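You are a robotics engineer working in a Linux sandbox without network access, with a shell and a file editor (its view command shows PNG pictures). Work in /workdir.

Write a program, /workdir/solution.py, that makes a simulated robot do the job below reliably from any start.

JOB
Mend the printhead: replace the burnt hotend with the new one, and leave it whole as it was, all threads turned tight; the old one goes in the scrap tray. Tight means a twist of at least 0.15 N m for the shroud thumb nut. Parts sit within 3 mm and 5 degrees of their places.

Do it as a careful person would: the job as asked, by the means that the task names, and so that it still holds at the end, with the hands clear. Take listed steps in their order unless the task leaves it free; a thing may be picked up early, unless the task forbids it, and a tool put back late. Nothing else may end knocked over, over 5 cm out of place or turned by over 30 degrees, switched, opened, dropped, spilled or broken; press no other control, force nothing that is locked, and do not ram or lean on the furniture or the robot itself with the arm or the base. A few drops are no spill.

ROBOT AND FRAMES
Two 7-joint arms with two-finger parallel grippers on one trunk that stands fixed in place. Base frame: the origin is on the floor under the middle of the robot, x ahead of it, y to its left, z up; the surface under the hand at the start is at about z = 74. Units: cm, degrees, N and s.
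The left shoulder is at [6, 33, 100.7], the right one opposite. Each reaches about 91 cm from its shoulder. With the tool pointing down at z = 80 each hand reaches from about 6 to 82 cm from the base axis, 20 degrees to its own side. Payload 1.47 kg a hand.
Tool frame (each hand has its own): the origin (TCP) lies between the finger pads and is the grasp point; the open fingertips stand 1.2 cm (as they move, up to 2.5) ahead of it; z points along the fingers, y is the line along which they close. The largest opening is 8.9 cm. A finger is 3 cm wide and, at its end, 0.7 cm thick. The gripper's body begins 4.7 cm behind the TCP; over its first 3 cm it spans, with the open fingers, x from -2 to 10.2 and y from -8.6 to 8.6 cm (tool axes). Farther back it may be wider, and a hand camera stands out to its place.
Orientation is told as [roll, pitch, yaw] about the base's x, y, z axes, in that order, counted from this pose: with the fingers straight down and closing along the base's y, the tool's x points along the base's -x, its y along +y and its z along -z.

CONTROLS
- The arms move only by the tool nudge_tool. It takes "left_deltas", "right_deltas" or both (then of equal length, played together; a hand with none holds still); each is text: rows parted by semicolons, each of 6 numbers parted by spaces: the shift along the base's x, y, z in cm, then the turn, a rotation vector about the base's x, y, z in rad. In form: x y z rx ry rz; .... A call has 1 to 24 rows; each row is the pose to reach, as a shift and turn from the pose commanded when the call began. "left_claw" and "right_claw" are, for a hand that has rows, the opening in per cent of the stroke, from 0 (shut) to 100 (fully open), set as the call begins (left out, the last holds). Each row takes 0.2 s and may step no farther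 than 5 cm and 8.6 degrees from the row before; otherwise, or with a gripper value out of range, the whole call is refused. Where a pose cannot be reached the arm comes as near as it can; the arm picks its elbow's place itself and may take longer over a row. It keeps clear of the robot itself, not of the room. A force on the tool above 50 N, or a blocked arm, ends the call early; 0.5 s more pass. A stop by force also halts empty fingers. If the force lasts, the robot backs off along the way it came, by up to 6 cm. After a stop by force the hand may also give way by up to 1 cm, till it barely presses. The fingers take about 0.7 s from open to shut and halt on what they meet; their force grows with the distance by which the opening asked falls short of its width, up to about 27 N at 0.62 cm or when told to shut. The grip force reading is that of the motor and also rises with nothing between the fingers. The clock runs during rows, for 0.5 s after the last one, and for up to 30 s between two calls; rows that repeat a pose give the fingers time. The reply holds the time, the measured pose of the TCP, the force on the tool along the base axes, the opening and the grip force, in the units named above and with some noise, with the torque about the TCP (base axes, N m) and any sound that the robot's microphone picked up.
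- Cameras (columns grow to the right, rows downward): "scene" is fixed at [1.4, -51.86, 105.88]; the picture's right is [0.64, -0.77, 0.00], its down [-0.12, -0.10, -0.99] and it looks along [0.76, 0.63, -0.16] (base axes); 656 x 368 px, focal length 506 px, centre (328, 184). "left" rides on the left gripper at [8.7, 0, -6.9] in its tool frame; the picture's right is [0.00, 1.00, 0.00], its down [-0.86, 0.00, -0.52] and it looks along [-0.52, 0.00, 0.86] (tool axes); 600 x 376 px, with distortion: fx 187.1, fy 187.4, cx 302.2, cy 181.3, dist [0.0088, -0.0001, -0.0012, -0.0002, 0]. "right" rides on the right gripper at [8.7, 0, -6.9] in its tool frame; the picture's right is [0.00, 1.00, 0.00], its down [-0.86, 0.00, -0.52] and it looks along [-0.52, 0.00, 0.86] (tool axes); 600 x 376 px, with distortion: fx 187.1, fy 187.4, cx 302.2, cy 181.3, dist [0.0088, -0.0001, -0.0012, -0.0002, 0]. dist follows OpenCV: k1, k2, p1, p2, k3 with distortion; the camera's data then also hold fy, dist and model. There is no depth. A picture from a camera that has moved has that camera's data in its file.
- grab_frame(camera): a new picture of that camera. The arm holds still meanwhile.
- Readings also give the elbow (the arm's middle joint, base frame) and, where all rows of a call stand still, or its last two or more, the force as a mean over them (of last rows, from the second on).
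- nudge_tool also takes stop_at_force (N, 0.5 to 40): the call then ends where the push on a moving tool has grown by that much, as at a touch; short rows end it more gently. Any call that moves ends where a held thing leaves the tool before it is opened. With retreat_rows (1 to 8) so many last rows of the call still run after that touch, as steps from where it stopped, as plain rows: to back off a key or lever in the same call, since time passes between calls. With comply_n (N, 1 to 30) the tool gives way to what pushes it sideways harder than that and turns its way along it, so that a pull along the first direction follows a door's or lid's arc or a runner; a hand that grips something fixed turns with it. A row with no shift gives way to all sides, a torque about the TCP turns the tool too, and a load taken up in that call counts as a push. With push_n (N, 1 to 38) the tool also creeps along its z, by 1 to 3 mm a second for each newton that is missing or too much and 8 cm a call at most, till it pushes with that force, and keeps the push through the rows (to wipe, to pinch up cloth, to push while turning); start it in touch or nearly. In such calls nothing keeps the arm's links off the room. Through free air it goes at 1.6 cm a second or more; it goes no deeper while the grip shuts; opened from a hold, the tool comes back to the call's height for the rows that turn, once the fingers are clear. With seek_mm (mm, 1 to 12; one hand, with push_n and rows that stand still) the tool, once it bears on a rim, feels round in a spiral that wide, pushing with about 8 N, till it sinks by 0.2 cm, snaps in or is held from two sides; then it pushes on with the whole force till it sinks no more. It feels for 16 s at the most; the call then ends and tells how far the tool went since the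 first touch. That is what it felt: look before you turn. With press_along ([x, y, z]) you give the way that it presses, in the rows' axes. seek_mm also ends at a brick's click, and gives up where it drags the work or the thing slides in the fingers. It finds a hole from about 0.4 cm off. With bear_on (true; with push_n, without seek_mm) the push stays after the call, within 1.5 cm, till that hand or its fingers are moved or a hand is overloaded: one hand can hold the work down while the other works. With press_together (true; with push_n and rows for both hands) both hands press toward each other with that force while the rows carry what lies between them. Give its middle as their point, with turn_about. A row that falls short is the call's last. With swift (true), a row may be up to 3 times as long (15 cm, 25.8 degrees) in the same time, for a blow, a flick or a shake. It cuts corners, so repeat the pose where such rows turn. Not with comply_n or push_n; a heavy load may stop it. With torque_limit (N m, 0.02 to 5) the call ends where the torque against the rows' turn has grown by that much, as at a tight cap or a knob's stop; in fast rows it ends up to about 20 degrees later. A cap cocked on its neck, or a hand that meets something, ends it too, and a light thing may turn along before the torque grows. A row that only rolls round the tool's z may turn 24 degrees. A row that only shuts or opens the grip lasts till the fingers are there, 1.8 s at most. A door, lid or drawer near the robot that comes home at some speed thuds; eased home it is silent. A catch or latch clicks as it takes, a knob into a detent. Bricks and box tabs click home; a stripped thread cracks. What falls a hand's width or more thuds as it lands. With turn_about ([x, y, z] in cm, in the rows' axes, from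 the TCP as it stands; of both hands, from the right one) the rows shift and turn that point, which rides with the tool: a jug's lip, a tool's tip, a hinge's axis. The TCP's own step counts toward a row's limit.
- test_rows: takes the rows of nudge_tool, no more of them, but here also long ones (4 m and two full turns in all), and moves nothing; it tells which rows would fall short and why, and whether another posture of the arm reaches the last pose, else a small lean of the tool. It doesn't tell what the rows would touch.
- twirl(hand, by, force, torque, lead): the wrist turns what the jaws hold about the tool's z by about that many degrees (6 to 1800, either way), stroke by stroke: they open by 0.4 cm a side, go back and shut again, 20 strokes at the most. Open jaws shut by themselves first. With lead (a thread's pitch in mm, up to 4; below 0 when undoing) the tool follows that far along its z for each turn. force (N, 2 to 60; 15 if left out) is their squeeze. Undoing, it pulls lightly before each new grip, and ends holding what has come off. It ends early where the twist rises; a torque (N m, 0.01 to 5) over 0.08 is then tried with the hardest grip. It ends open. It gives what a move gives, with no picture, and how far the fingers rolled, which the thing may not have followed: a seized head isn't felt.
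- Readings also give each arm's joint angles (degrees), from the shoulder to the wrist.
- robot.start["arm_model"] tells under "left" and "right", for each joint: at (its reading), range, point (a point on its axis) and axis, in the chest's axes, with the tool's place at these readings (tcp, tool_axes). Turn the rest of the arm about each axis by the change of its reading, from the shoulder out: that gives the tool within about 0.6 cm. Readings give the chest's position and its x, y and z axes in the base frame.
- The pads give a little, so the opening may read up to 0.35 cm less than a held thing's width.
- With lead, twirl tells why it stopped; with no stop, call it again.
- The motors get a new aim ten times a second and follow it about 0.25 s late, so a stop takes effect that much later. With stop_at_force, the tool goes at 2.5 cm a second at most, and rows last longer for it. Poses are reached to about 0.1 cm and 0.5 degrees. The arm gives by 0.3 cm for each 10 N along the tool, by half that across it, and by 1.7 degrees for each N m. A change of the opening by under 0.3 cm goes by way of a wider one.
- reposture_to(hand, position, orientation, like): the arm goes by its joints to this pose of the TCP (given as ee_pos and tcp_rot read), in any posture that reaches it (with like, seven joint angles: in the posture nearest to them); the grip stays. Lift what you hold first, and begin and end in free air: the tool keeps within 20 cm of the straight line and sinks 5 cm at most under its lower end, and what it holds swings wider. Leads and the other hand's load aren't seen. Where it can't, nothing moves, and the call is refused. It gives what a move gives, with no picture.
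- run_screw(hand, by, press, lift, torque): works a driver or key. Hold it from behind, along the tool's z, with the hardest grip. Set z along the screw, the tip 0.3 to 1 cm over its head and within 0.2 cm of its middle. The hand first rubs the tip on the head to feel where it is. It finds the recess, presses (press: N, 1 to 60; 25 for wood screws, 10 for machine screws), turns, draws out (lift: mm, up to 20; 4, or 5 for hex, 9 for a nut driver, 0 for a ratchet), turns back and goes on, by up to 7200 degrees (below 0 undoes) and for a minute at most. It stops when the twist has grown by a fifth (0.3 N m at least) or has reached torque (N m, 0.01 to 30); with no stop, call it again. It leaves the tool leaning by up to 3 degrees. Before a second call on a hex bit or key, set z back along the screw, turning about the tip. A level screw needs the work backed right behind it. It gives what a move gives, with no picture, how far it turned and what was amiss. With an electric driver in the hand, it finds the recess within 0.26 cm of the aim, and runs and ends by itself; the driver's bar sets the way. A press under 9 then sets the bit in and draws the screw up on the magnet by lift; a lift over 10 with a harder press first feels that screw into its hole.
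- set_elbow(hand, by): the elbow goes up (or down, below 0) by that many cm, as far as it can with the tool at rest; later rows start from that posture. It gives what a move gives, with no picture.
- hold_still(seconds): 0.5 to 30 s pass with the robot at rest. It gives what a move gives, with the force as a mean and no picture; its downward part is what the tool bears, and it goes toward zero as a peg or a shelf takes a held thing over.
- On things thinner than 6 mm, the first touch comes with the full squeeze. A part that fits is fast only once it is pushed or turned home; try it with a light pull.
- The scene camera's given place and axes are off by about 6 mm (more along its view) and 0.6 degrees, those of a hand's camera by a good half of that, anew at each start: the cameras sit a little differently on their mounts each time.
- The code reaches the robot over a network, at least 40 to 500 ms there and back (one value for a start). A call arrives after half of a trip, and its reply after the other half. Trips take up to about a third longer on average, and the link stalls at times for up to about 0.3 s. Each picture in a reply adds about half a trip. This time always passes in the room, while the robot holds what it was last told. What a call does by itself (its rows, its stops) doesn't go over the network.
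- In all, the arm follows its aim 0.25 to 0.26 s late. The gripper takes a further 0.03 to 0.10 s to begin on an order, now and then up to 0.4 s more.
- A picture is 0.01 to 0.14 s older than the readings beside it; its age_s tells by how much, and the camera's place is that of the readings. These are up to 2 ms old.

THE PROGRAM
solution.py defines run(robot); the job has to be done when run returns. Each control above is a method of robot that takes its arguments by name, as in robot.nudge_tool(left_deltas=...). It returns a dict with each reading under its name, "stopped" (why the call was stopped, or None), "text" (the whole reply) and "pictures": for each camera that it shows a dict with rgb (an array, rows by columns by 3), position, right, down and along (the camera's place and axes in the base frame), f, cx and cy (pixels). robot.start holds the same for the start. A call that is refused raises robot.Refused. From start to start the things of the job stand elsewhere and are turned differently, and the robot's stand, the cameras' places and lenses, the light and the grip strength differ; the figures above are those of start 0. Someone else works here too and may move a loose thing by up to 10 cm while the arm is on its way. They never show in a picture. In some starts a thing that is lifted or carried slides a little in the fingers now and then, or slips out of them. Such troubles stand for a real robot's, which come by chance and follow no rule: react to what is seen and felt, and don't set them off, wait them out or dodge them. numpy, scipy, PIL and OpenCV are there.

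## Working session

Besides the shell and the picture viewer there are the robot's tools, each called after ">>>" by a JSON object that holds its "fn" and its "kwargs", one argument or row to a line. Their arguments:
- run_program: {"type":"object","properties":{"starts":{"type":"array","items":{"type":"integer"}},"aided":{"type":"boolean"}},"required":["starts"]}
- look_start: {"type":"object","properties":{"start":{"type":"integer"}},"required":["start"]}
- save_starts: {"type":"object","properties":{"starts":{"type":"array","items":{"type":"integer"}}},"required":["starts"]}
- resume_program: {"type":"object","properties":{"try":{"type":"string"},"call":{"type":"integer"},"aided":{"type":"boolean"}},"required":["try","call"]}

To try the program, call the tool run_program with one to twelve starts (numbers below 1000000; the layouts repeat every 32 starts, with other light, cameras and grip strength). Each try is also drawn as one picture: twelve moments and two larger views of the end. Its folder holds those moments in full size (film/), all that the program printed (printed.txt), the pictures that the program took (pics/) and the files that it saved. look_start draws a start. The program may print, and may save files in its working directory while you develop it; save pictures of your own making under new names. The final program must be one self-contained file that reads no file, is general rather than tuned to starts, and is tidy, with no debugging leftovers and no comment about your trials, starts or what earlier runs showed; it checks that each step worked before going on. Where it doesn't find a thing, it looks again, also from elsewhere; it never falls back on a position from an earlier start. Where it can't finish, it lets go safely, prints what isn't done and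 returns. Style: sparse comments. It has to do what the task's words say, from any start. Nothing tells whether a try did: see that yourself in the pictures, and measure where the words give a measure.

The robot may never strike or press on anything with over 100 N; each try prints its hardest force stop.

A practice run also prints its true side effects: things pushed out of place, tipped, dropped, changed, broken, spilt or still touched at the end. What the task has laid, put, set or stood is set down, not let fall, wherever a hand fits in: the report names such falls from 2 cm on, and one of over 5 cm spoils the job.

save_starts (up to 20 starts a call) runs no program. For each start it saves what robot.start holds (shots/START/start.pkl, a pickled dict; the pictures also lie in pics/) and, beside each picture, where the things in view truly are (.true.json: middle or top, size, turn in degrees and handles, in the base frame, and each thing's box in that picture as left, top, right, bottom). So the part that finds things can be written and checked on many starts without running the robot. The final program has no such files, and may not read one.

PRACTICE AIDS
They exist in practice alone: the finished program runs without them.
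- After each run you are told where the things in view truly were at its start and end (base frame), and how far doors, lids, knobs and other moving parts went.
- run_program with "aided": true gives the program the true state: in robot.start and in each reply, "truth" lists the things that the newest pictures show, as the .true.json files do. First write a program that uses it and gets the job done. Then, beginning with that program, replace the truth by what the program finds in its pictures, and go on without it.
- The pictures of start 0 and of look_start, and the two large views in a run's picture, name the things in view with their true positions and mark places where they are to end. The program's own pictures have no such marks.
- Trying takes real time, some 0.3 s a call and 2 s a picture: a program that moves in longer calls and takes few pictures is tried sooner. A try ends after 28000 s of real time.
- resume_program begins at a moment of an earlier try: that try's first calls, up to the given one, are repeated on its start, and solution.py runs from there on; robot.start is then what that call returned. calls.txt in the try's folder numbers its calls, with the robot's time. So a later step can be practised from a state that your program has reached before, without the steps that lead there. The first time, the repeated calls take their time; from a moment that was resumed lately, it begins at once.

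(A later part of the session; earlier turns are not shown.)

```bash
cd /workdir && cat src/c_fit.py src/d_hand.py
```

```text
# ---------------------------------------------------------------- shapes

def cylinder(radius, low, high, axis=2, at=(0, 0)):
    angles = np.arange(14) * np.pi / 7
    points = [(at[0] + radius * np.cos(a), at[1] + radius * np.sin(a), h) for a in angles for h in (low, high)]
    return np.roll(points, axis - 2, axis=1)


class Shape:
    """Convex, coloured pieces stacked along one axis. Rests are its ways of lying: turns about its y."""

    def __init__(self, axis, pieces, rests=(0,)):
        self.axis = axis
        self.pieces = pieces
        self.rests = rests
        self.colours = list(dict.fromkeys(colour for colour, _ in pieces if colour))
        self.corners = np.vstack([points for _, points in pieces])
        self.boxes = [(points.min(0), points.max(0)) for _, points in pieces if np.ptp(points, axis=0).all()]
        self.points = np.vstack([filled(*zip(low, high)) for low, high in self.boxes])
        self.area = np.prod(np.ptp(self.corners, axis=0)[:2])

    def lying(self, point, yaw, rest=0):
        axes = turn("z", yaw) @ turn("y", -rest)
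        return Pose(np.array([point[0], point[1], BENCH - (self.corners @ axes.T)[:, 2].min()]), axes)

    def draw(self, view, pose, pixels, softness, grow):
        camera = view.camera()
        eye = pose.local(camera.p)[self.axis]
        layers = np.zeros((len(self.colours), len(pixels)))
        for colour, points in sorted(self.pieces, key=lambda piece: -self._gap(piece[1], eye)):
            corners = view.project(pose.apply(points), camera)
            outline = corners[cv2.convexHull(corners.astype(np.float32), returnPoints=False).ravel()]
            edges = np.roll(outline, -1, 0) - outline
            normals = edges[:, ::-1] * [1, -1] / (np.linalg.norm(edges, axis=1)[:, None] + 1e-9)
            outside = (normals @ pixels.T - (normals * outline).sum(1)[:, None]).max(0) - (grow if colour else 0)
            cover = 0.5 - 0.5 * np.tanh(0.85 * outside / softness)
            layers *= 1 - cover
            if colour:
                layers[self.colours.index(colour)] += cover
        return layers

    def _gap(self, points, eye):
        along = points[:, self.axis]
        return max(along.min() - eye, eye - along.max(), 0)


def hotend_shape(fins, block):
    return Shape(0, [(None, cylinder(0.3, -3.5, -2.85, 0)), (block, box((-2.85, -1.7), (-0.8, 0.8), (-0.8, 0.8))),
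                     (fins, box((-1.4, 1.4), (-1.1, 1.1), (-1.1, 1.1))), (fins, cylinder(0.55, 1.4, 2.15, 0)),
                     (fins, cylinder(0.8, 2.15, 2.55, 0))])


NEW_HOTEND = hotend_shape("red", "blue")
BURNT_HOTEND = hotend_shape("grey", "grey")
NUT = Shape(2, [("green", cylinder(0.62, -0.85, -0.55)), ("green", cylinder(1.08, -0.55, 0.85)),
                (None, cylinder(0.43, 0.85, 0.85)), (None, cylinder(0.3, -0.85, -0.85))], (0, 90, 180))
SHROUD = Shape(2, [("orange", box((-2.3, 2.3), (-2.3, -2.0), (-1.4, 0.1))),
                   ("orange", box((-2.3, 2.3), (2.0, 2.3), (-1.4, 0.1))),
                   ("orange", box((-2.3, 2.3), (-2.3, 2.3), (0.1, 0.4))),
                   ("orange", box((-0.88, 0.88), (-5.7, 5.7), (0.1, 0.4))),
                   (None, box((-2, 2), (-2, 2), (0.4, 1.4)))], (0, 90, 180))
TRAY = Shape(2, [("yellow", box((-6.4, 6.4), (-4.9, 4.9), (-1.4, 1.4)))])


class Outline:
    """What a picture shows of a shape's colours round the place where it is expected."""

    def __init__(self, shape, view, pose, blur):
        self.shape, self.view = shape, view
        self.softness = np.hypot(blur, 0.6)
        corners = view.project(pose.apply(shape.corners))
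        margin = 4 + 3.5 * blur
        low = np.clip(corners.min(0) - margin, 0, view.size - 1).astype(int)
        high = np.clip(corners.max(0) + margin, 0, view.size - 1).astype(int) + 1
        step = max(1, round(np.sqrt(np.prod(high - low) / 3000) * (1 + 0.2 * blur)))
        self.pixels = grid(np.arange(low[0], high[0], step), np.arange(low[1], high[1], step)).reshape(-1, 2)
        at = self.pixels[:, 1], self.pixels[:, 0]
        clear = cv2.GaussianBlur(view.masks["clear"], (0, 0), blur)[at]
        self.seen = np.array([cv2.GaussianBlur(view.masks[c], (0, 0), blur)[at] for c in shape.colours])
        self.seen /= np.maximum(clear, 0.05)
        # Where neither the bench nor the shape shows, something else may be hiding it.
        known = cv2.dilate(sum(view.masks[c] for c in ["bench"] + shape.colours), np.ones((3, 3)))[at]
        self.weight = view.masks["clear"][at] * (0.4 + 0.6 * ramp(known, 0.2, 0.6))
        self.scale = 12 * step * np.sqrt(self.softness / (np.ptp(corners, axis=0).sum() + 1))

    def misfit(self, pose, grow):
        drawn = self.shape.draw(self.view, pose, self.pixels, self.softness, grow)
        return ((drawn - self.seen) * self.weight * self.scale).ravel()

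    def overlap(self, pose):
        drawn = self.shape.draw(self.view, pose, self.pixels, self.softness, 0.3)
        weight = self.weight * np.where(drawn.sum(0) > 0.02, 1, 0.5)
        return (np.minimum(drawn, self.seen) * weight).sum() / ((np.maximum(drawn, self.seen) * weight).sum() + 10)


def fit(shape, views, start, spread, axes=np.eye(3), blurs=(2.5, 0.8)):
    """The pose near start that matches the views best, and how well (0 to 1).

    spread: how far it may be expected to be off, along the axes in cm and about them in degrees.
    """
    spread = np.array(spread, float)
    free = spread > 0

    def posed(values):
        change = np.zeros(6)
        change[free] = values[1:] * spread[free]
        spin = Rotation.from_rotvec(axes @ np.radians(change[3:])).as_matrix()
        return Pose(start.p + axes @ change[:3], spin @ start.R)

    values = np.zeros(1 + free.sum())
    for blur in blurs:
        outlines = [Outline(shape, view, posed(values), blur) for view in views]
        values = least_squares(
            lambda x: np.concatenate([o.misfit(posed(x), 0.3 + 0.6 * x[0]) for o in outlines] + [x]),
            values, x_scale="jac", ftol=2e-3, max_nfev=12).x
    pose = posed(values)
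    return pose, np.mean([outline.overlap(pose) for outline in outlines])


# ---------------------------------------------------------------- hands

@lru_cache
def gripper_points(width):
    tip, half = fingertip_reach(width), width / 2
    finger = np.vstack([filled((-1.5, 1.5), (half, half + 0.7), (tip - 1.8, tip)),
                        filled((-1.5, 1.5), (half, half + 1.4), (tip - 4.2, tip - 1.8), 1.2),
                        filled((-1.9, 1.9), (half, half + 2.6), (-4.7, tip - 4.2), 1.5)])
    return np.vstack([finger, finger * [1, -1, 1],
                      filled((-2, 2), (-8.6, 8.6), (-7.7, -4.7), 2.1),
                      filled((2, 10.3), (-2.4, 2.4), (-7.7, -5.2), 2.6),
                      filled((-4.5, 11.6), (-4.5, 4.5), (-12, -8), 4.6),
                      box((-4.5, 4.5), (-4.5, 4.5), (-29, -23, -17))])


def yaw_and_tilt(axes):
    turned = axes @ TOOL_DOWN
    yaw = np.degrees(np.arctan2(turned[1, 0] - turned[0, 1], turned[0, 0] + turned[1, 1]))
    return yaw, Rotation.from_matrix(turn("z", -yaw) @ turned).as_rotvec()


class Hand:
    def __init__(self, robot, name, readings):
        self.robot, self.name, self.readings = robot, name, readings
        self.side = 1 if name == "left" else -1
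        self.shoulder = np.array([6, 33 * self.side, 100.7])
        self.home = Pose(np.array([36, 30 * self.side, 100.0]), tool_axes(30 * self.side))
        self.mount = np.zeros(6)
        self.part = None
        self.hold = None

    def read(self, key):
        return np.array(self.readings[f"{self.name}_{key}"], float)

    @property
    def pose(self):
        return Pose(self.read("ee_pos"), turn("xyz", self.read("tcp_rot")) @ TOOL_DOWN)

    @property
    def width(self):
        return float(self.read("gripper_width"))

    def wrist_angle(self, pose):
        """Roughly what the last joint would read at a pose."""
        return wrap(self.side * (yaw_and_tilt(pose.R)[0] - 1.3 * heading(pose.p - self.shoulder)) - 196)

    def reaches(self, pose):
        along, across = pose.R[:, 2], pose.p - self.shoulder
        depth = across @ along
        stretch = np.hypot(depth - 24.7, np.linalg.norm(across - depth * along) - 7.6)
        natural = along[2] < -0.75 or abs(wrap(heading(along) - heading(across))) < 35
        return natural and 25 < stretch < 63.3 and abs(self.wrist_angle(pose)) < 168

    def outline(self, opening=0.0):
        """Points on the hand and what it holds, in the tool's frame."""
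        points = gripper_points(round(max(self.width, opening), 1))
        return np.vstack([points, self.hold.apply(self.part.shape.points)]) if self.part else points

    def look(self):
        return View(self.robot.grab_frame(camera=self.name)["pictures"][self.name], self.mount, self.width)

    def call(self, control, **arguments):
        reply = getattr(self.robot, control)(**arguments)
        self.readings.update(reply)
        if self.part and (self.width < 0.9 or "left the tool" in (reply["stopped"] or "")):
            part, self.part = self.part, None
            part.lose(self.pose.times(self.hold))
            raise Trouble(f"the {part.name} slipped out of the fingers")
        return reply

    def rows(self, rows, opening=None, **options):
        """Plays rows; returns why they were stopped, if they were."""
        options[f"{self.name}_deltas"] = ";".join(" ".join(f"{value:.4f}" for value in row) for row in rows)
        if opening is not None:
            options[f"{self.name}_claw"] = min(100.0, 100 * opening / 8.85)
        return self.call("nudge_tool", **options)["stopped"]

    def line(self, start, end, step):
        """Poses from start to end that turn the way the wrist has room for."""
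        (yaw, tilt), (end_yaw, end_tilt) = yaw_and_tilt(start.R), yaw_and_tilt(end.R)
        swing = wrap(end_yaw - yaw)
        if abs(swing) > 25:
            expected = self.side * (self.wrist_angle(end) - self.read("joint angles")[6])
            swing = expected + wrap(swing - expected)
        degrees = abs(swing) + np.degrees(np.linalg.norm(end_tilt - tilt))
        count = int(max(np.linalg.norm(end.p - start.p) / step, degrees / 8)) + 1
        return [Pose(start.p + f * (end.p - start.p),
                     turn("z", yaw + f * swing) @ Rotation.from_rotvec(tilt + f * (end_tilt - tilt)).as_matrix() @ TOOL_DOWN)
                for f in np.arange(1, count + 1) / count]

    def follow(self, path, opening=None):
        path = path + path[-1:]
        for first in range(0, len(path), 20):
            start = self.pose
            poses = self.line(start, path[first], 4.5) + path[first + 1:first + 20]
            if len(poses) > 24:
                raise Trouble(f"the {self.name} hand does not get to its place")
            stopped = self.rows([offset(start, pose) for pose in poses], opening)
            if stopped and "force" in stopped:
                raise Trouble(f"the {self.name} hand met something")

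    def move(self, target, opening=None, step=1.2):
        self.follow(self.line(self.pose, target, step), opening)

    def rise(self, by, opening=None):
        self.move(self.pose.shifted(UP * by), opening)

    def settle(self, target, within=0.05):
        """Trims away what friction in the joints leaves of an error."""
        for _ in range(4):
            error = offset(self.pose, target)
            if np.linalg.norm(error[:2]) < within and abs(error[2]) < 0.12 and np.linalg.norm(error[3:]) < within / 6:
                return
            self.rows([error * (1 if np.linalg.norm(error[:3]) > 0.25 else 0.65)])
        if np.linalg.norm(offset(self.pose, target)[:3]) > 0.4:
            raise Trouble(f"the {self.name} hand does not get to its place")

    def feel(self, shift, force, step=0.15):
        """Creeps along a shift; tells whether it touched something."""
        count = int(np.linalg.norm(shift) / step) + 1
        row = np.r_[shift, 0, 0, 0] / count
        for first in range(0, count, 24):
            if self.rows(np.outer(np.arange(1, min(24, count - first) + 1), row), stop_at_force=force):
                return True
        return False

    def set_fingers(self, opening):
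        self.rows(np.zeros((2, 6)), opening)

    def let_go(self, opening):
        part, self.part = self.part, None
        if part:
            part.pose = self.pose.times(self.hold)
        self.set_fingers(opening)

    def twirl(self, degrees, **options):
        reply = self.call("twirl", hand=self.name, by=degrees, lead=np.sign(degrees) * THREAD_PITCH_MM, **options)
        return abs(reply.get("fingers rolled", 0)), reply["stopped"] or ""


def offset(start, end):
    return np.r_[end.p - start.p, Rotation.from_matrix(end.R @ start.R.T).as_rotvec()]
```

```bash
cd /workdir && cat src/e_scene.py
```

```text
# ---------------------------------------------------------------- the bench and what is on it

Grip = namedtuple("Grip", "pose width rest lean offset")


def make_grips(rests, middle=0.0, flips=(0,)):
    """Poses of the tool in a part's frame, closing along the part's y.

    rests: for each way of lying, the width to grip, the level for the fingertips and the least for their corners.
    """
    grips = []
    for (rest, (width, level, least)), flip in product(rests.items(), flips):
        for lean, aside in [(0, 0), (14, 0), (-14, 0), (25, 0), (-25, 0), (0, 0.9), (0, -0.9)]:
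            tips = turn("y", rest) @ [middle + aside, 0, max(level, least + 1.5 * abs(np.sin(np.radians(lean))))]
            axes = tool_axes(0, rest + lean) @ turn("z", flip)
            grips.append(Grip(Pose(tips - fingertip_reach(width) * axes[:, 2], axes), width, rest, lean, aside))
    return grips


class Part:
    """A loose thing. Its first grip is the one that it is seated with."""

    def __init__(self, name, shape, grips=(), turns=(np.eye(3),), mark=None, tipping=0):
        self.name, self.shape, self.grips, self.turns = name, shape, grips, turns
        self.mark, self.tipping = mark, tipping
        self.pose = None
        self.seat = None
        self.seated = False
        self.missing = False
        self.failed = []

    def lose(self, last_seen):
        self.pose, self.seated, self.missing = last_seen, False, True

    def alike(self, pose):
        """The poses that it may be taken to have: by its symmetry, or since the fingers will turn it so."""
        return [Pose(pose.p, pose.R @ axes) for axes in self.turns]

    def by_mark(self, view, pose):
        """An upright pose, made exact by the round mark on the part's top; None if that is not seen."""
        if self.mark is None or pose.R[2, 2] < 0.97:
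            return None
        kind, height = self.mark
        mark = pose.apply([0, 0, height])
        pixel = view.disc(mark, kind)
        return None if pixel is None else pose.shifted(view.on_plane(pixel, mark[2]) - mark)


def make_hotend(name, shape):
    return Part(name, shape, make_grips({0: (2.2, -0.26, -0.8)}, -0.6, (0, 180)), [turn("x", a) for a in (0, 13, -13)])


def make_nut():
    rests = {0: (2.2, -0.31, -0.55), 90: (2.2, -0.35, -0.75), -90: (2.2, -0.35, -0.75), 180: (2.2, -0.4, -0.58)}
    return Part("thumb nut", NUT, make_grips(rests), [turn("z", a) for a in range(0, 360, 30)], ("insert", 0.85), 50)


def make_shroud():
    rests = {0: (4.0, 0.55, 0.55), 90: (4.6, 1.15, 0.8), -90: (4.6, 1.15, 0.8), 180: (4.6, 0.2, 0.0)}
    return Part("fan shroud", SHROUD, make_grips(rests), [turn("z", a) for a in (0, 180)], ("hub", 1.34), 62)


HEAD_BOXES = [((-4.4, -7.5, -2), (5.5, 7.5, 0.35)), ((0, -7, 0), (2.2, 7, 2.1)), ((-1.9, -5.9, 2.1), (4.3, 5.9, 2.65)),
              ((-1.4, -1.45, 2.5), (1.4, 1.45, 3.3)), ((1.4, -1.45, 2.5), (2.1, 1.45, 4.3))]
HEAD_BOXES += [((-r, y - r, 2.5), (r, y + r, top)) for y in (STUD_SPAN, -STUD_SPAN) for r, top in ((0.5, 5.2), (0.2, STUD_TOP))]
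TRAY_BOXES = [((-6.5, -5, -3), (6.5, 5, TRAY_FLOOR - 1.4))]
TRAY_BOXES += [((x - 0.4, -5, -3), (x + 0.4, 5, 1.4)) for x in (-6.2, 6.2)]
TRAY_BOXES += [((-6.5, y - 0.4, -3), (6.5, y + 0.4, 1.4)) for y in (-4.7, 4.7)]


def box_distance(points, pose, low, high):
    local = pose.local(points)
    beyond = np.maximum(np.subtract(low, local), local - high)
    return np.linalg.norm(np.maximum(beyond, 0), axis=-1) + np.minimum(beyond.max(-1), 0)


class Scene:
    def __init__(self):
        self.head = None
        self.card = None
        self.card_width = 0.0
        self.open_spots = np.zeros((0, 3))
        self.side = 1
        self.burnt = make_hotend("burnt hotend", BURNT_HOTEND)
        self.new = make_hotend("new hotend", NEW_HOTEND)
        self.shroud = make_shroud()
        self.nuts = [make_nut(), make_nut()]
        self.tray = Part("scrap tray", TRAY)
        self.parts = [self.burnt, self.new, self.shroud, *self.nuts]

    def place_head(self, head):
        """Sets the printhead's frame, and with it the seats of its parts."""
        self.head = head
        seats = [(0, HOTEND_AXIS, 0), (0, HOTEND_AXIS, 0), (0, EAR_TOP - 0.4, 0),
                 (STUD_SPAN, EAR_TOP + 0.85, 90), (-STUD_SPAN, EAR_TOP + 0.85, 90)]
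        for part, (y, z, yaw) in zip(self.parts, seats):
            part.seat = Pose(head.apply([0, y, z]), head.R @ turn("z", yaw * self.side))
            if part is not self.new:
                part.pose, part.seated = part.seat, True

    def obstacles(self, without=None):
        card = Pose(self.card.p, self.card.R @ turn("y", CARD_LEAN))
        boxes = [(card, (0, -self.card_width / 2 - 1, -3), (8, self.card_width / 2 + 1, 31))]
        boxes += [(self.head, *limits) for limits in HEAD_BOXES]
        for part in self.parts + [self.tray]:
            if part is not without and part.pose is not None and not part.missing:
                boxes += [(part.pose, *limits) for limits in (TRAY_BOXES if part is self.tray else part.shape.boxes)]
        return boxes

    def clearance(self, points, without=None):
        return np.min([box_distance(points, *solid) for solid in self.obstacles(without)], axis=0)

    def room(self, points, without=None):
        """How near any of the points comes to anything but the bench."""
        middle = points.mean(0)
        radius = np.linalg.norm(points - middle, axis=1).max() + 3
        near = [solid for solid in self.obstacles(without) if box_distance(middle, *solid) < radius]
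        return min([3.0] + [box_distance(points, *solid).min() for solid in near])

    def at_head(self, part, pose=None):
        """Whether a part may be lying on the printhead or against it."""
        pose = pose or part.pose
        return box_distance(pose.apply(part.shape.corners), self.head, (-4.4, -7.5, -2), (5.5, 7.5, 12)).min() < 0.4

    def on_card(self, point):
        x, y, _ = self.card.local(point)
        return x > -0.3 and abs(y) < self.card_width / 2 + 3

    def in_tray(self, point, margin=0.0):
        return self.tray.pose is not None and (abs(self.tray.pose.local(point)[..., :2]) < np.add((6.2, 4.7), margin)).all(-1)

    def find_head(self, views):
        """The printhead shows as two green nuts with the orange shroud between them; the card's pictures lie farther."""
        nuts = []
        for first, second in combinations(views, 2):
            for (a, _), (b, _) in product(first.blobs("green", 25), second.blobs("green", 25)):
                point, miss = triangulate([(first, a), (second, b)])
                if miss < 0.9 and abs(point[2] - BENCH - EAR_TOP - 1) < 1.8:
                    nuts.append(point)
        heads = []
        for a, b in permutations(nuts, 2):
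            head = Pose(np.r_[(a + b)[:2] / 2, BENCH], turn("z", heading(a - b) - 90))
            plate = head.apply(filled((-2.3, 2.3), (-3.5, 3.5), (EAR_TOP, EAR_TOP), 0.3))
            orange = np.mean([view.sample(view.masks["orange"], plate).mean() for view in views])
            if a[1] > b[1] and abs(np.linalg.norm(a - b) - 2 * STUD_SPAN) < 1.2 and orange > 0.12:
                heads.append(head)
        if heads:
            self.place_head(min(heads, key=lambda head: head.p[0]))
        return bool(heads)

    def find_card(self, views):
        """The card's foot is the long line behind the printhead where the bench turns white."""
        plane = self.head.p + grid(np.arange(2, 30, 0.2), np.arange(-45, 45, 0.5), [0.0])[:, :, 0]
        edge = []
        for view in views:
            white, bench = (view.sample(view.masks[colour], plane) > 0.5 for colour in ("white", "bench"))
            begins = bench[:-8] & bench[1:-7] & ~white[2:-6] & white[5:-3] & white[8:] & (white[3:-5] | ~bench[3:-5])
            edge += [plane[column.argmax() + 3, j] for j, column in enumerate(begins.T) if column.any()]
        lines = []
        for yaw in np.arange(-25, 25.1, 1.0):
            local = Pose(self.head.p, turn("z", yaw)).local(np.reshape(edge, (-1, 3)))
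            for distance in np.arange(3, 18, 0.3):
                along = local[abs(local[:, 0] - distance) < 0.5, 1]
                lines.append((len(along), yaw, distance, along))
        count, yaw, distance, along = max(lines, key=lambda line: line[0])
        if count < 30:
            return False
        along = max((along[(along >= end) & (along < end + CARD_WIDTH + 1)] for end in along), key=len)
        low, high = along.min(), along.max()
        frame = Pose(self.head.p, turn("z", yaw))
        self.card = Pose(frame.apply([distance, (low + high) / 2, 0]), frame.R)
        self.card_width = max(high - low, 2 * CARD_WIDTH - (high - low))
        return True

    def find_open_spots(self, views):
        """Places before the printhead with bare bench all round."""
        plane = self.head.p + grid(np.arange(-22, 12, 0.5), np.arange(-36, 30, 0.5), [0.0])[:, :, 0]
        bare = np.max([view.sample(view.masks["bench"] * (view.masks["light"] < 0.45), plane) for view in views], 0)
        inner = cv2.erode((bare > 0.5).astype(np.uint8), np.ones((13, 13)), borderValue=0)
        self.open_spots = plane[::3, ::3][inner[::3, ::3] > 0]
        return len(self.open_spots) > 50

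    def sightings(self, part, view):
        """Places on the bench's level behind patches of the part's colour, the likeliest first."""
        others = [other for other in self.parts if other is not part and other.shape is part.shape and not other.missing]
        points = []
        for pixel, area in view.blobs(part.shape.colours[-1], 20):
            point = view.on_plane(pixel, BENCH + 1.1)
            size = area * (np.linalg.norm(point - view.camera().p) / view.focal[0]) ** 2 / part.shape.area
            taken = any(np.linalg.norm(view.project(other.pose.p) - pixel) < np.sqrt(area) for other in others)
            if 0.08 < size < 9 and not taken and not self.on_card(point) and flat_distance(point, self.head.p) < 45:
                far = 0 if part.pose is None else flat_distance(point, part.pose.p)
                points.append((far / 10 + abs(np.log(size / 0.9)), pixel, point))
        return [(pixel, point) for _, pixel, point in sorted(points, key=lambda item: item[0])[:4]]

    def match(self, part, views, point, rest):
        """The part's best pose near a point, lying flat in a given way, and its score."""
        floor = TRAY_FLOOR if part is not self.tray and self.in_tray(point) else 0
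        starts = [part.shape.lying(point, yaw, rest).shifted(UP * floor) for yaw in range(0, 360, 45)]
        rough = [fit(part.shape, views, start, (1.5, 1.5, 0, 0, 0, 25), blurs=(3,)) for start in starts]
        return fit(part.shape, views, max(rough, key=lambda result: result[1])[0], (1, 1, 0, 0, 0, 15))

    def search(self, part, views):
        """The pose of an upright part in any one of some views, or None."""
        found = []
        for view in views:
            for _, point in self.sightings(part, view):
                pose, score = self.match(part, [view], point, 0)
                shown = view.sample(view.masks["clear"], pose.apply(part.shape.points)).mean()
                if score > 0.55:
                    found.append((score + 0.5 * shown, pose))
        return max(found, key=lambda item: item[0])[1] if found else None

    def recognise(self, part, views, point):
        """The pose of a part that may lie in any way, from views of it from several sides; or None."""
        sights = []
        for view in views:
            pixels = [pixel for pixel, _ in self.sightings(part, view)]
            if pixels:
                sights.append((view, min(pixels, key=lambda pixel: np.linalg.norm(pixel - view.project(point)))))
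        if len(sights) < 2:
            return None
        point = triangulate(sights)[0]
        found = []
        for rest in part.shape.rests:
            if point[2] < BENCH + 3.2:
                found.append(self.match(part, views, point, rest))
            if self.at_head(part, Pose(point, np.eye(3))) or self.in_tray(point, 2):
                starts = [Pose(point, part.shape.lying(point, yaw, rest).R) for yaw in range(0, 360, 45)]
                rough = [fit(part.shape, views, start, (1, 1, 1, 20, 20, 25), blurs=(3,)) for start in starts]
                pose, score = fit(part.shape, views, max(rough, key=lambda result: result[1])[0], (1, 1, 1, 20, 20, 20))
                found.append((pose, score - 0.03))
        ranks = [score + 0.2 * np.mean([part.by_mark(view, pose) is not None for view in views]) for pose, score in found]
        return found[np.argmax(ranks)][0] if found and max(ranks) > 0.3 else None
```

```bash
cd /workdir && cat src/f_handling.py
```

```text
# ---------------------------------------------------------------- handling

HOVER = 4.5
LOOKOUTS = [(52, 16, 99, 10, -20), (56, 24, 96, 25, -25), (45, 13, 102, 10, -10)]
Pick = namedtuple("Pick", "cost hand pose grip")


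def opening_for(grip):
    return min(grip.width + 2.0, 1.4 * max(grip.width, 3.0))


class Handling:
    """Finding, picking up, carrying and setting down."""

    def __init__(self, robot):
        readings = dict(robot.start)
        self.hands = [Hand(robot, name, readings) for name in ("left", "right")]
        self.scene = Scene()

    @property
    def main(self):
        """The hand on the printhead's side; its camera is the calibrated one."""
        return self.hands[0 if self.scene.side > 0 else 1]

    def travel(self, hand, target, opening=None):
        """Goes to a pose over whatever lies between; what is carried stays low."""
        for other in self.hands:
            if other is not hand and np.linalg.norm(other.pose.p - other.home.p) > 3 and target is not hand.home:
                self.travel(other, other.home)
        start, step = hand.pose, 1.3 if hand.part else 2.5
        if flat_distance(start.p, target.p) < 0.8 and angle_between(start.R, target.R) < 6:
            return hand.move(target, opening)
        points, line = hand.outline(opening or 0), [start] + hand.line(start, target, step)
        heights = []
        for pose in line:
            height = min(start.p[2], target.p[2]) if hand.part else pose.p[2]
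            height = max(height, BENCH + 3.1 - (points @ pose.R[2]).min())
            around = pose.apply(points) - UP * pose.p[2]
            while height < BENCH + 27 and self.scene.room(around + UP * height, hand.part) < 0.9:
                height += 0.4
            heights.append(height)
        heights = np.maximum(heights, np.maximum(heights[1:] + heights[-1:], heights[:1] + heights[:-1]))
        heights = np.minimum(np.maximum.accumulate(heights), np.maximum.accumulate(heights[::-1])[::-1])
        corners = [start] + [pose.shifted(UP * (height - pose.p[2])) for pose, height in zip(line, heights)] + [target]
        path = [pose for a, b in zip(corners, corners[1:]) for pose in hand.line(a, b, step * 1.2)]
        hand.follow(path, opening)

    def lookout(self, hand, number):
        x, y, z, yaw, pitch = LOOKOUTS[number]
        return Pose(np.array([x, y * hand.side, z], float), tool_axes(yaw * hand.side, pitch))

    def viewpoints(self, point, distances):
        """Up to three poses of the main hand that look down at a point from different sides."""
        hand, chosen = self.main, []
        sight = np.array([-0.45, 0, 0.89])
        for distance, pitch, yaw in product(distances, (0, -22, 22), range(20, 380, 30)):
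            axes = tool_axes(yaw * hand.side, pitch)
            tool = Pose(point - axes @ (sight * distance + [8.7, 0, -6.9]), axes)
            fresh = all(axes @ sight @ (other.R @ sight) < 0.8 for other in chosen)
            if fresh and hand.reaches(tool) and self.scene.room(tool.apply(gripper_points(8.85))) > 1.5:
                chosen.append(tool)
        now = hand.read("joint angles")[6]
        return sorted(chosen[:3], key=lambda tool: -np.sign(now) * hand.wrist_angle(tool))

    def look_from(self, hand, tool):
        self.travel(hand, tool, 8.85)
        return hand.look()

    def find(self, part):
        """Looks for a part where it was last seen, round the printhead, and from farther off."""
        scene = self.scene
        places = [scene.head.p + UP * 2]
        if part.pose is not None:
            places.insert(0, np.r_[part.pose.p[:2], BENCH + 1])
        posts = [(self.main, tool) for place in places for tool in self.viewpoints(place, (24, 32))]
        posts += [(hand, self.lookout(hand, number)) for number in range(len(LOOKOUTS)) for hand in self.hands]
        for hand, tool in posts:
            view = self.look_from(hand, tool)
            if part is scene.tray:
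                poses = [scene.search(part, [view])]
            else:
                poses = (self.examine(part, view, pixel, point) for pixel, point in scene.sightings(part, view)[:2])
            pose = next((pose for pose in poses if pose is not None), None)
            if pose is not None:
                part.pose, part.missing = pose, False
                return
        raise GiveUp(f"the {part.name} is nowhere to be seen")

    def examine(self, part, view, pixel, point):
        """Looks from all sides at something of the part's colour; returns the part's pose, if that is what it is."""
        for height in (6, 3.5):
            raised = view.on_plane(pixel, BENCH + height)
            if box_distance(raised, self.scene.head, (-3, -6, 0), (4.3, 6, 8)) < 0:
                point = view.on_plane(pixel, BENCH + 4.5)
        views = [self.look_from(self.main, tool) for tool in self.viewpoints(point, (17, 22, 29, 38))]
        return self.scene.recognise(part, views, point)

    def check_place(self, hand, part):
        """Looks at a loose part from near by; tells whether it is where it was thought to be."""
        view, before = hand.look(), part.pose
        pose, score = fit(part.shape, [view], before, (0.7, 0.7, 0, 0, 0, 10))
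        marked = part.by_mark(view, pose)
        if marked is not None:
            pose = marked
        elif part is self.scene.tray or score < 0.45:
            pose = self.scene.search(part, [view]) if part is self.scene.tray else None
        if pose is None:
            part.lose(before)
            raise Trouble(f"the {part.name} is not where it was")
        part.pose = pose
        return flat_distance(pose.p, before.p) < 1.2

    def room_for(self, hand, part, pose, grip):
        """How much room the open hand has on its way down to a grip; below 0 if it cannot get there."""
        tool = pose.times(grip.pose)
        if tool.R[2, 2] > -0.4 or not hand.reaches(tool):
            return -1
        points = tool.apply(gripper_points(opening_for(grip)))
        if points[:, 2].min() < BENCH + 0.15:
            return -1
        return self.scene.room(np.vstack([points, points + UP * 1.2, points + UP * 2.4]), part)

    def picks(self, part):
        """The ways to take hold of a part where it lies, the best first."""
        picks = []
        for hand, pose, grip in product(self.hands, part.alike(part.pose), part.grips):
            tool = pose.times(grip.pose)
            tilt = np.degrees(np.arccos(np.clip(-tool.R[2, 2], -1, 1)))
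            room = self.room_for(hand, part, pose, grip) if tilt < 42 else -1
            if room > 0.05:
                tried = sum(np.linalg.norm(tool.p - other.p) < 0.6 and angle_between(tool.R, other.R) < 12
                            for other in part.failed)
                cost = tilt / 8 + 2 * abs(grip.offset) + 8 * max(0, 0.5 - room) + 4 * tried + (hand is not self.main)
                picks.append(Pick(cost + abs(hand.wrist_angle(tool) + 55) / 250, hand, pose, grip))
        return sorted(picks, key=lambda pick: pick.cost)

    def spots(self, part, pose, rest=0):
        """Poses in which a part may be put by, the handiest from a given pose first."""
        scene, spots = self.scene, self.scene.open_spots
        spots = spots[scene.clearance(spots + UP, part) > 3.9]
        spots = spots[[not scene.in_tray(spot, 1) and scene.card.local(spot)[0] < -8 for spot in spots]]
        yaw = heading(pose.R[:, 1]) - 90
        choices = product(spots, range(-165, 181, 15))
        for spot, swing in sorted(choices, key=lambda c: flat_distance(c[0], pose.p) + abs(c[1]) / 12):
            place = part.shape.lying(spot, yaw + swing, rest)
            if scene.room(place.apply(part.shape.corners), part) > 2.9:
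                yield place

    def plan(self, part, goals, suits):
        """A pick and where to take the part: to a goal, or else to a spot from which it can get there."""
        ends = []
        for hand, grip in product(self.hands, part.grips):
            if suits(hand, grip):
                goal = next((goal for goal in goals if self.room_for(hand, part, goal, grip) > 0.35), None)
                if goal is not None:
                    ends.append((hand, grip, goal))
        picks = self.picks(part)
        lies_well = part.seated or not self.scene.at_head(part)
        for pick, (hand, grip, goal) in product(picks if lies_well else (), ends):
            if pick.hand is hand and pick.grip is grip and pick.cost < picks[0].cost + 4.5:
                return pick, goal, True
        for pick in picks[:8] if ends else ():
            onward = [(hand, grip) for hand, grip, _ in ends if abs(grip.rest) == abs(pick.grip.rest)]
            onward = sorted(onward, key=lambda way: abs(way[1].lean))[:4]
            for spot in islice(self.spots(part, pick.pose, pick.grip.rest), 2500):
                if self.room_for(pick.hand, part, spot, pick.grip) > 0.5 and (not onward or any(
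                        self.room_for(hand, part, pose, grip) > 0.5
                        for (hand, grip), pose in product(onward, part.alike(spot)) if abs(pose.R[2, 1]) < 0.1)):
                    return pick, spot, False
        part.lose(part.pose)
        raise Trouble(f"there is no way to move the {part.name}")

    def fetch(self, part, goals, suits=lambda hand, grip: grip.rest == 0 and grip.offset == 0):
        """Gets a part into a hand that can take it to one of the goals; returns both."""
        for _ in range(6):
            pick, goal, final = self.plan(part, goals, suits)
            if self.take(part, pick):
                if final:
                    return pick.hand, goal
                self.set_down(pick.hand, goal)
                if pick.grip.rest != 0 or pick.pose.R[2, 2] < 0.95:
                    self.find(part)
                    break
        raise Trouble(f"the {part.name} is not yet in hand")

    def reach_round(self, hand, part, tool, opening):
        self.travel(hand, tool.shifted(UP * 3), opening)
        hand.settle(tool.shifted(UP * 3), 0.2)
        if hand.feel(tool.p - hand.pose.p, 5, step=0.35):
            self.miss(hand, part, tool, opening)
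        hand.settle(tool, 0.07 if part.seated else 0.15)

    def miss(self, hand, part, tool, opening):
        hand.set_fingers(opening)
        hand.rise(HOVER)
        if not part.seated:
            part.failed.append(tool)
            part.lose(part.pose)
        raise Trouble(f"the fingers did not get hold of the {part.name}")

    def take(self, part, pick):
        """Takes hold of a part and lifts it; returns False if it is seen to have moved."""
        _, hand, pose, grip = pick
        opening, turned = opening_for(grip), part.pose.R.T @ pose.R
        if not self.scene.at_head(part) or part.pose.p[2] < BENCH + 1.6:
            self.travel(hand, pose.times(grip.pose).shifted(UP * HOVER), opening + 1)
            if not self.check_place(hand, part):
                return False
            pose = Pose(part.pose.p, part.pose.R @ turned)
        tool = pose.times(grip.pose)
        self.reach_round(hand, part, tool, opening)
        hand.set_fingers(0)
        if not 0.7 * grip.width < hand.width < grip.width + 0.6:
            self.miss(hand, part, tool, opening)
        hand.part, hand.hold = part, Pose(hand.pose.local(pose.p) * [1, 0, 1], grip.pose.R.T)
        self.lift(hand)
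        return True

    def lift(self, hand):
        """Draws the held part out of its seat, or out from under the printhead's edge."""
        part, scene = hand.part, self.scene
        if scene.at_head(part):
            points = hand.pose.apply(hand.outline())
            points = points[scene.clearance(points, part) > 0.3]

            def snags(aside):
                shifts = [aside / 2 + UP * 0.3] + [aside + UP * height for height in np.arange(0.3, 4, 0.4)]
                return sum((scene.clearance(points + shift, part) < 0.15).sum() for shift in shifts)

            asides = [turn("z", yaw) @ [far, 0, 0] for far in (1.5, 3) for yaw in range(0, 360, 45)]
            aside = min([np.zeros(3)] + ([] if part.seated else asides), key=snags)
            if aside.any():
                hand.feel(UP * 0.3, 12)
                hand.feel(aside, 8, step=0.2)
            if hand.feel(UP * 1.8, 12, step=0.2):
                hand.let_go(hand.width + 1.5)
                hand.rise(HOVER)
                if np.linalg.norm(part.pose.p - part.seat.p) < 0.8:
                    part.pose, part.seated = part.seat, True
                else:
                    part.lose(part.pose)
                raise Trouble(f"the {part.name} does not come free")
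        part.seated, part.failed = False, []

    def set_down(self, hand, goal):
        part = hand.part
        tool = goal.times(hand.hold.inverse())
        self.travel(hand, tool.shifted(UP * 2.6))
        touched = hand.feel(tool.p + UP * 0.9 - hand.pose.p, 3, step=0.3) or hand.feel(-UP * 2.2, 2.5)
        if touched and hand.pose.p[2] > tool.p[2] + 1.4:
            hand.rise(3)
            self.scene.open_spots = self.scene.open_spots[flat_distance(self.scene.open_spots, goal.p) > 4]
            raise Trouble(f"something is in the way of the {part.name}")
        if tool.R[2, 2] > -0.75:
            hand.rise(0.2)
        hand.let_go(hand.width + 1.2)
        part.pose = Pose(np.r_[part.pose.p[:2], goal.p[2]], goal.R)
        hand.rise(HOVER)

    def put_by(self, hand):
        """Sets the held part down on the nearest free spot."""
        part, tool = hand.part, hand.hold.inverse()
        grip = min(part.grips, key=lambda grip: angle_between(grip.pose.R, tool.R) + np.linalg.norm(grip.pose.p - tool.p))
        spots = self.spots(part, hand.pose.times(hand.hold), grip.rest)
        spot = next((spot for spot in spots if self.room_for(hand, part, spot, grip) > 0.5), None)
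        if spot is None:
            raise GiveUp(f"there is no room for the {part.name}")
        self.set_down(hand, spot)
        self.check_place(hand, part)

    def take_away(self, part):
        """Moves a part from the printhead to a free spot."""
        while self.scene.at_head(part):
            picks = self.picks(part)
            if not picks:
                part.lose(part.pose)
                raise Trouble(f"there is no way to take hold of the {part.name}")
            seated = part.seated
            if self.take(part, picks[0]):
                self.put_by(picks[0].hand)
                if not seated and part.mark:
                    self.find(part)

    def stand_up(self, part):
        """Tips a part that lies on its side or its top by a quarter turn at a time, till it is upright."""
        for _ in range(6):
            self.take_away(part)
            if part.mark is None or part.pose.R[2, 2] > 0.9:
                return
            rest = 180 if part.pose.R[2, 2] < -0.6 else 90
            spots = self.spots(part, part.pose, rest - 25 - part.tipping)
            goals = [spot.shifted(UP * 0.6) for spot in islice(spots, 1500)]
            self.set_down(*self.fetch(part, goals, lambda hand, grip: (hand, grip.rest, grip.lean) == (self.main, rest, -25)))
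            self.find(part)
        raise Trouble(f"the {part.name} does not stand up")

    def regroup(self):
        """Puts by what is held, and finds what has gone astray."""
        for hand in self.hands:
            if hand.part:
                self.put_by(hand)
        for part in self.scene.parts + [self.scene.tray]:
            if part.missing:
                self.find(part)
```

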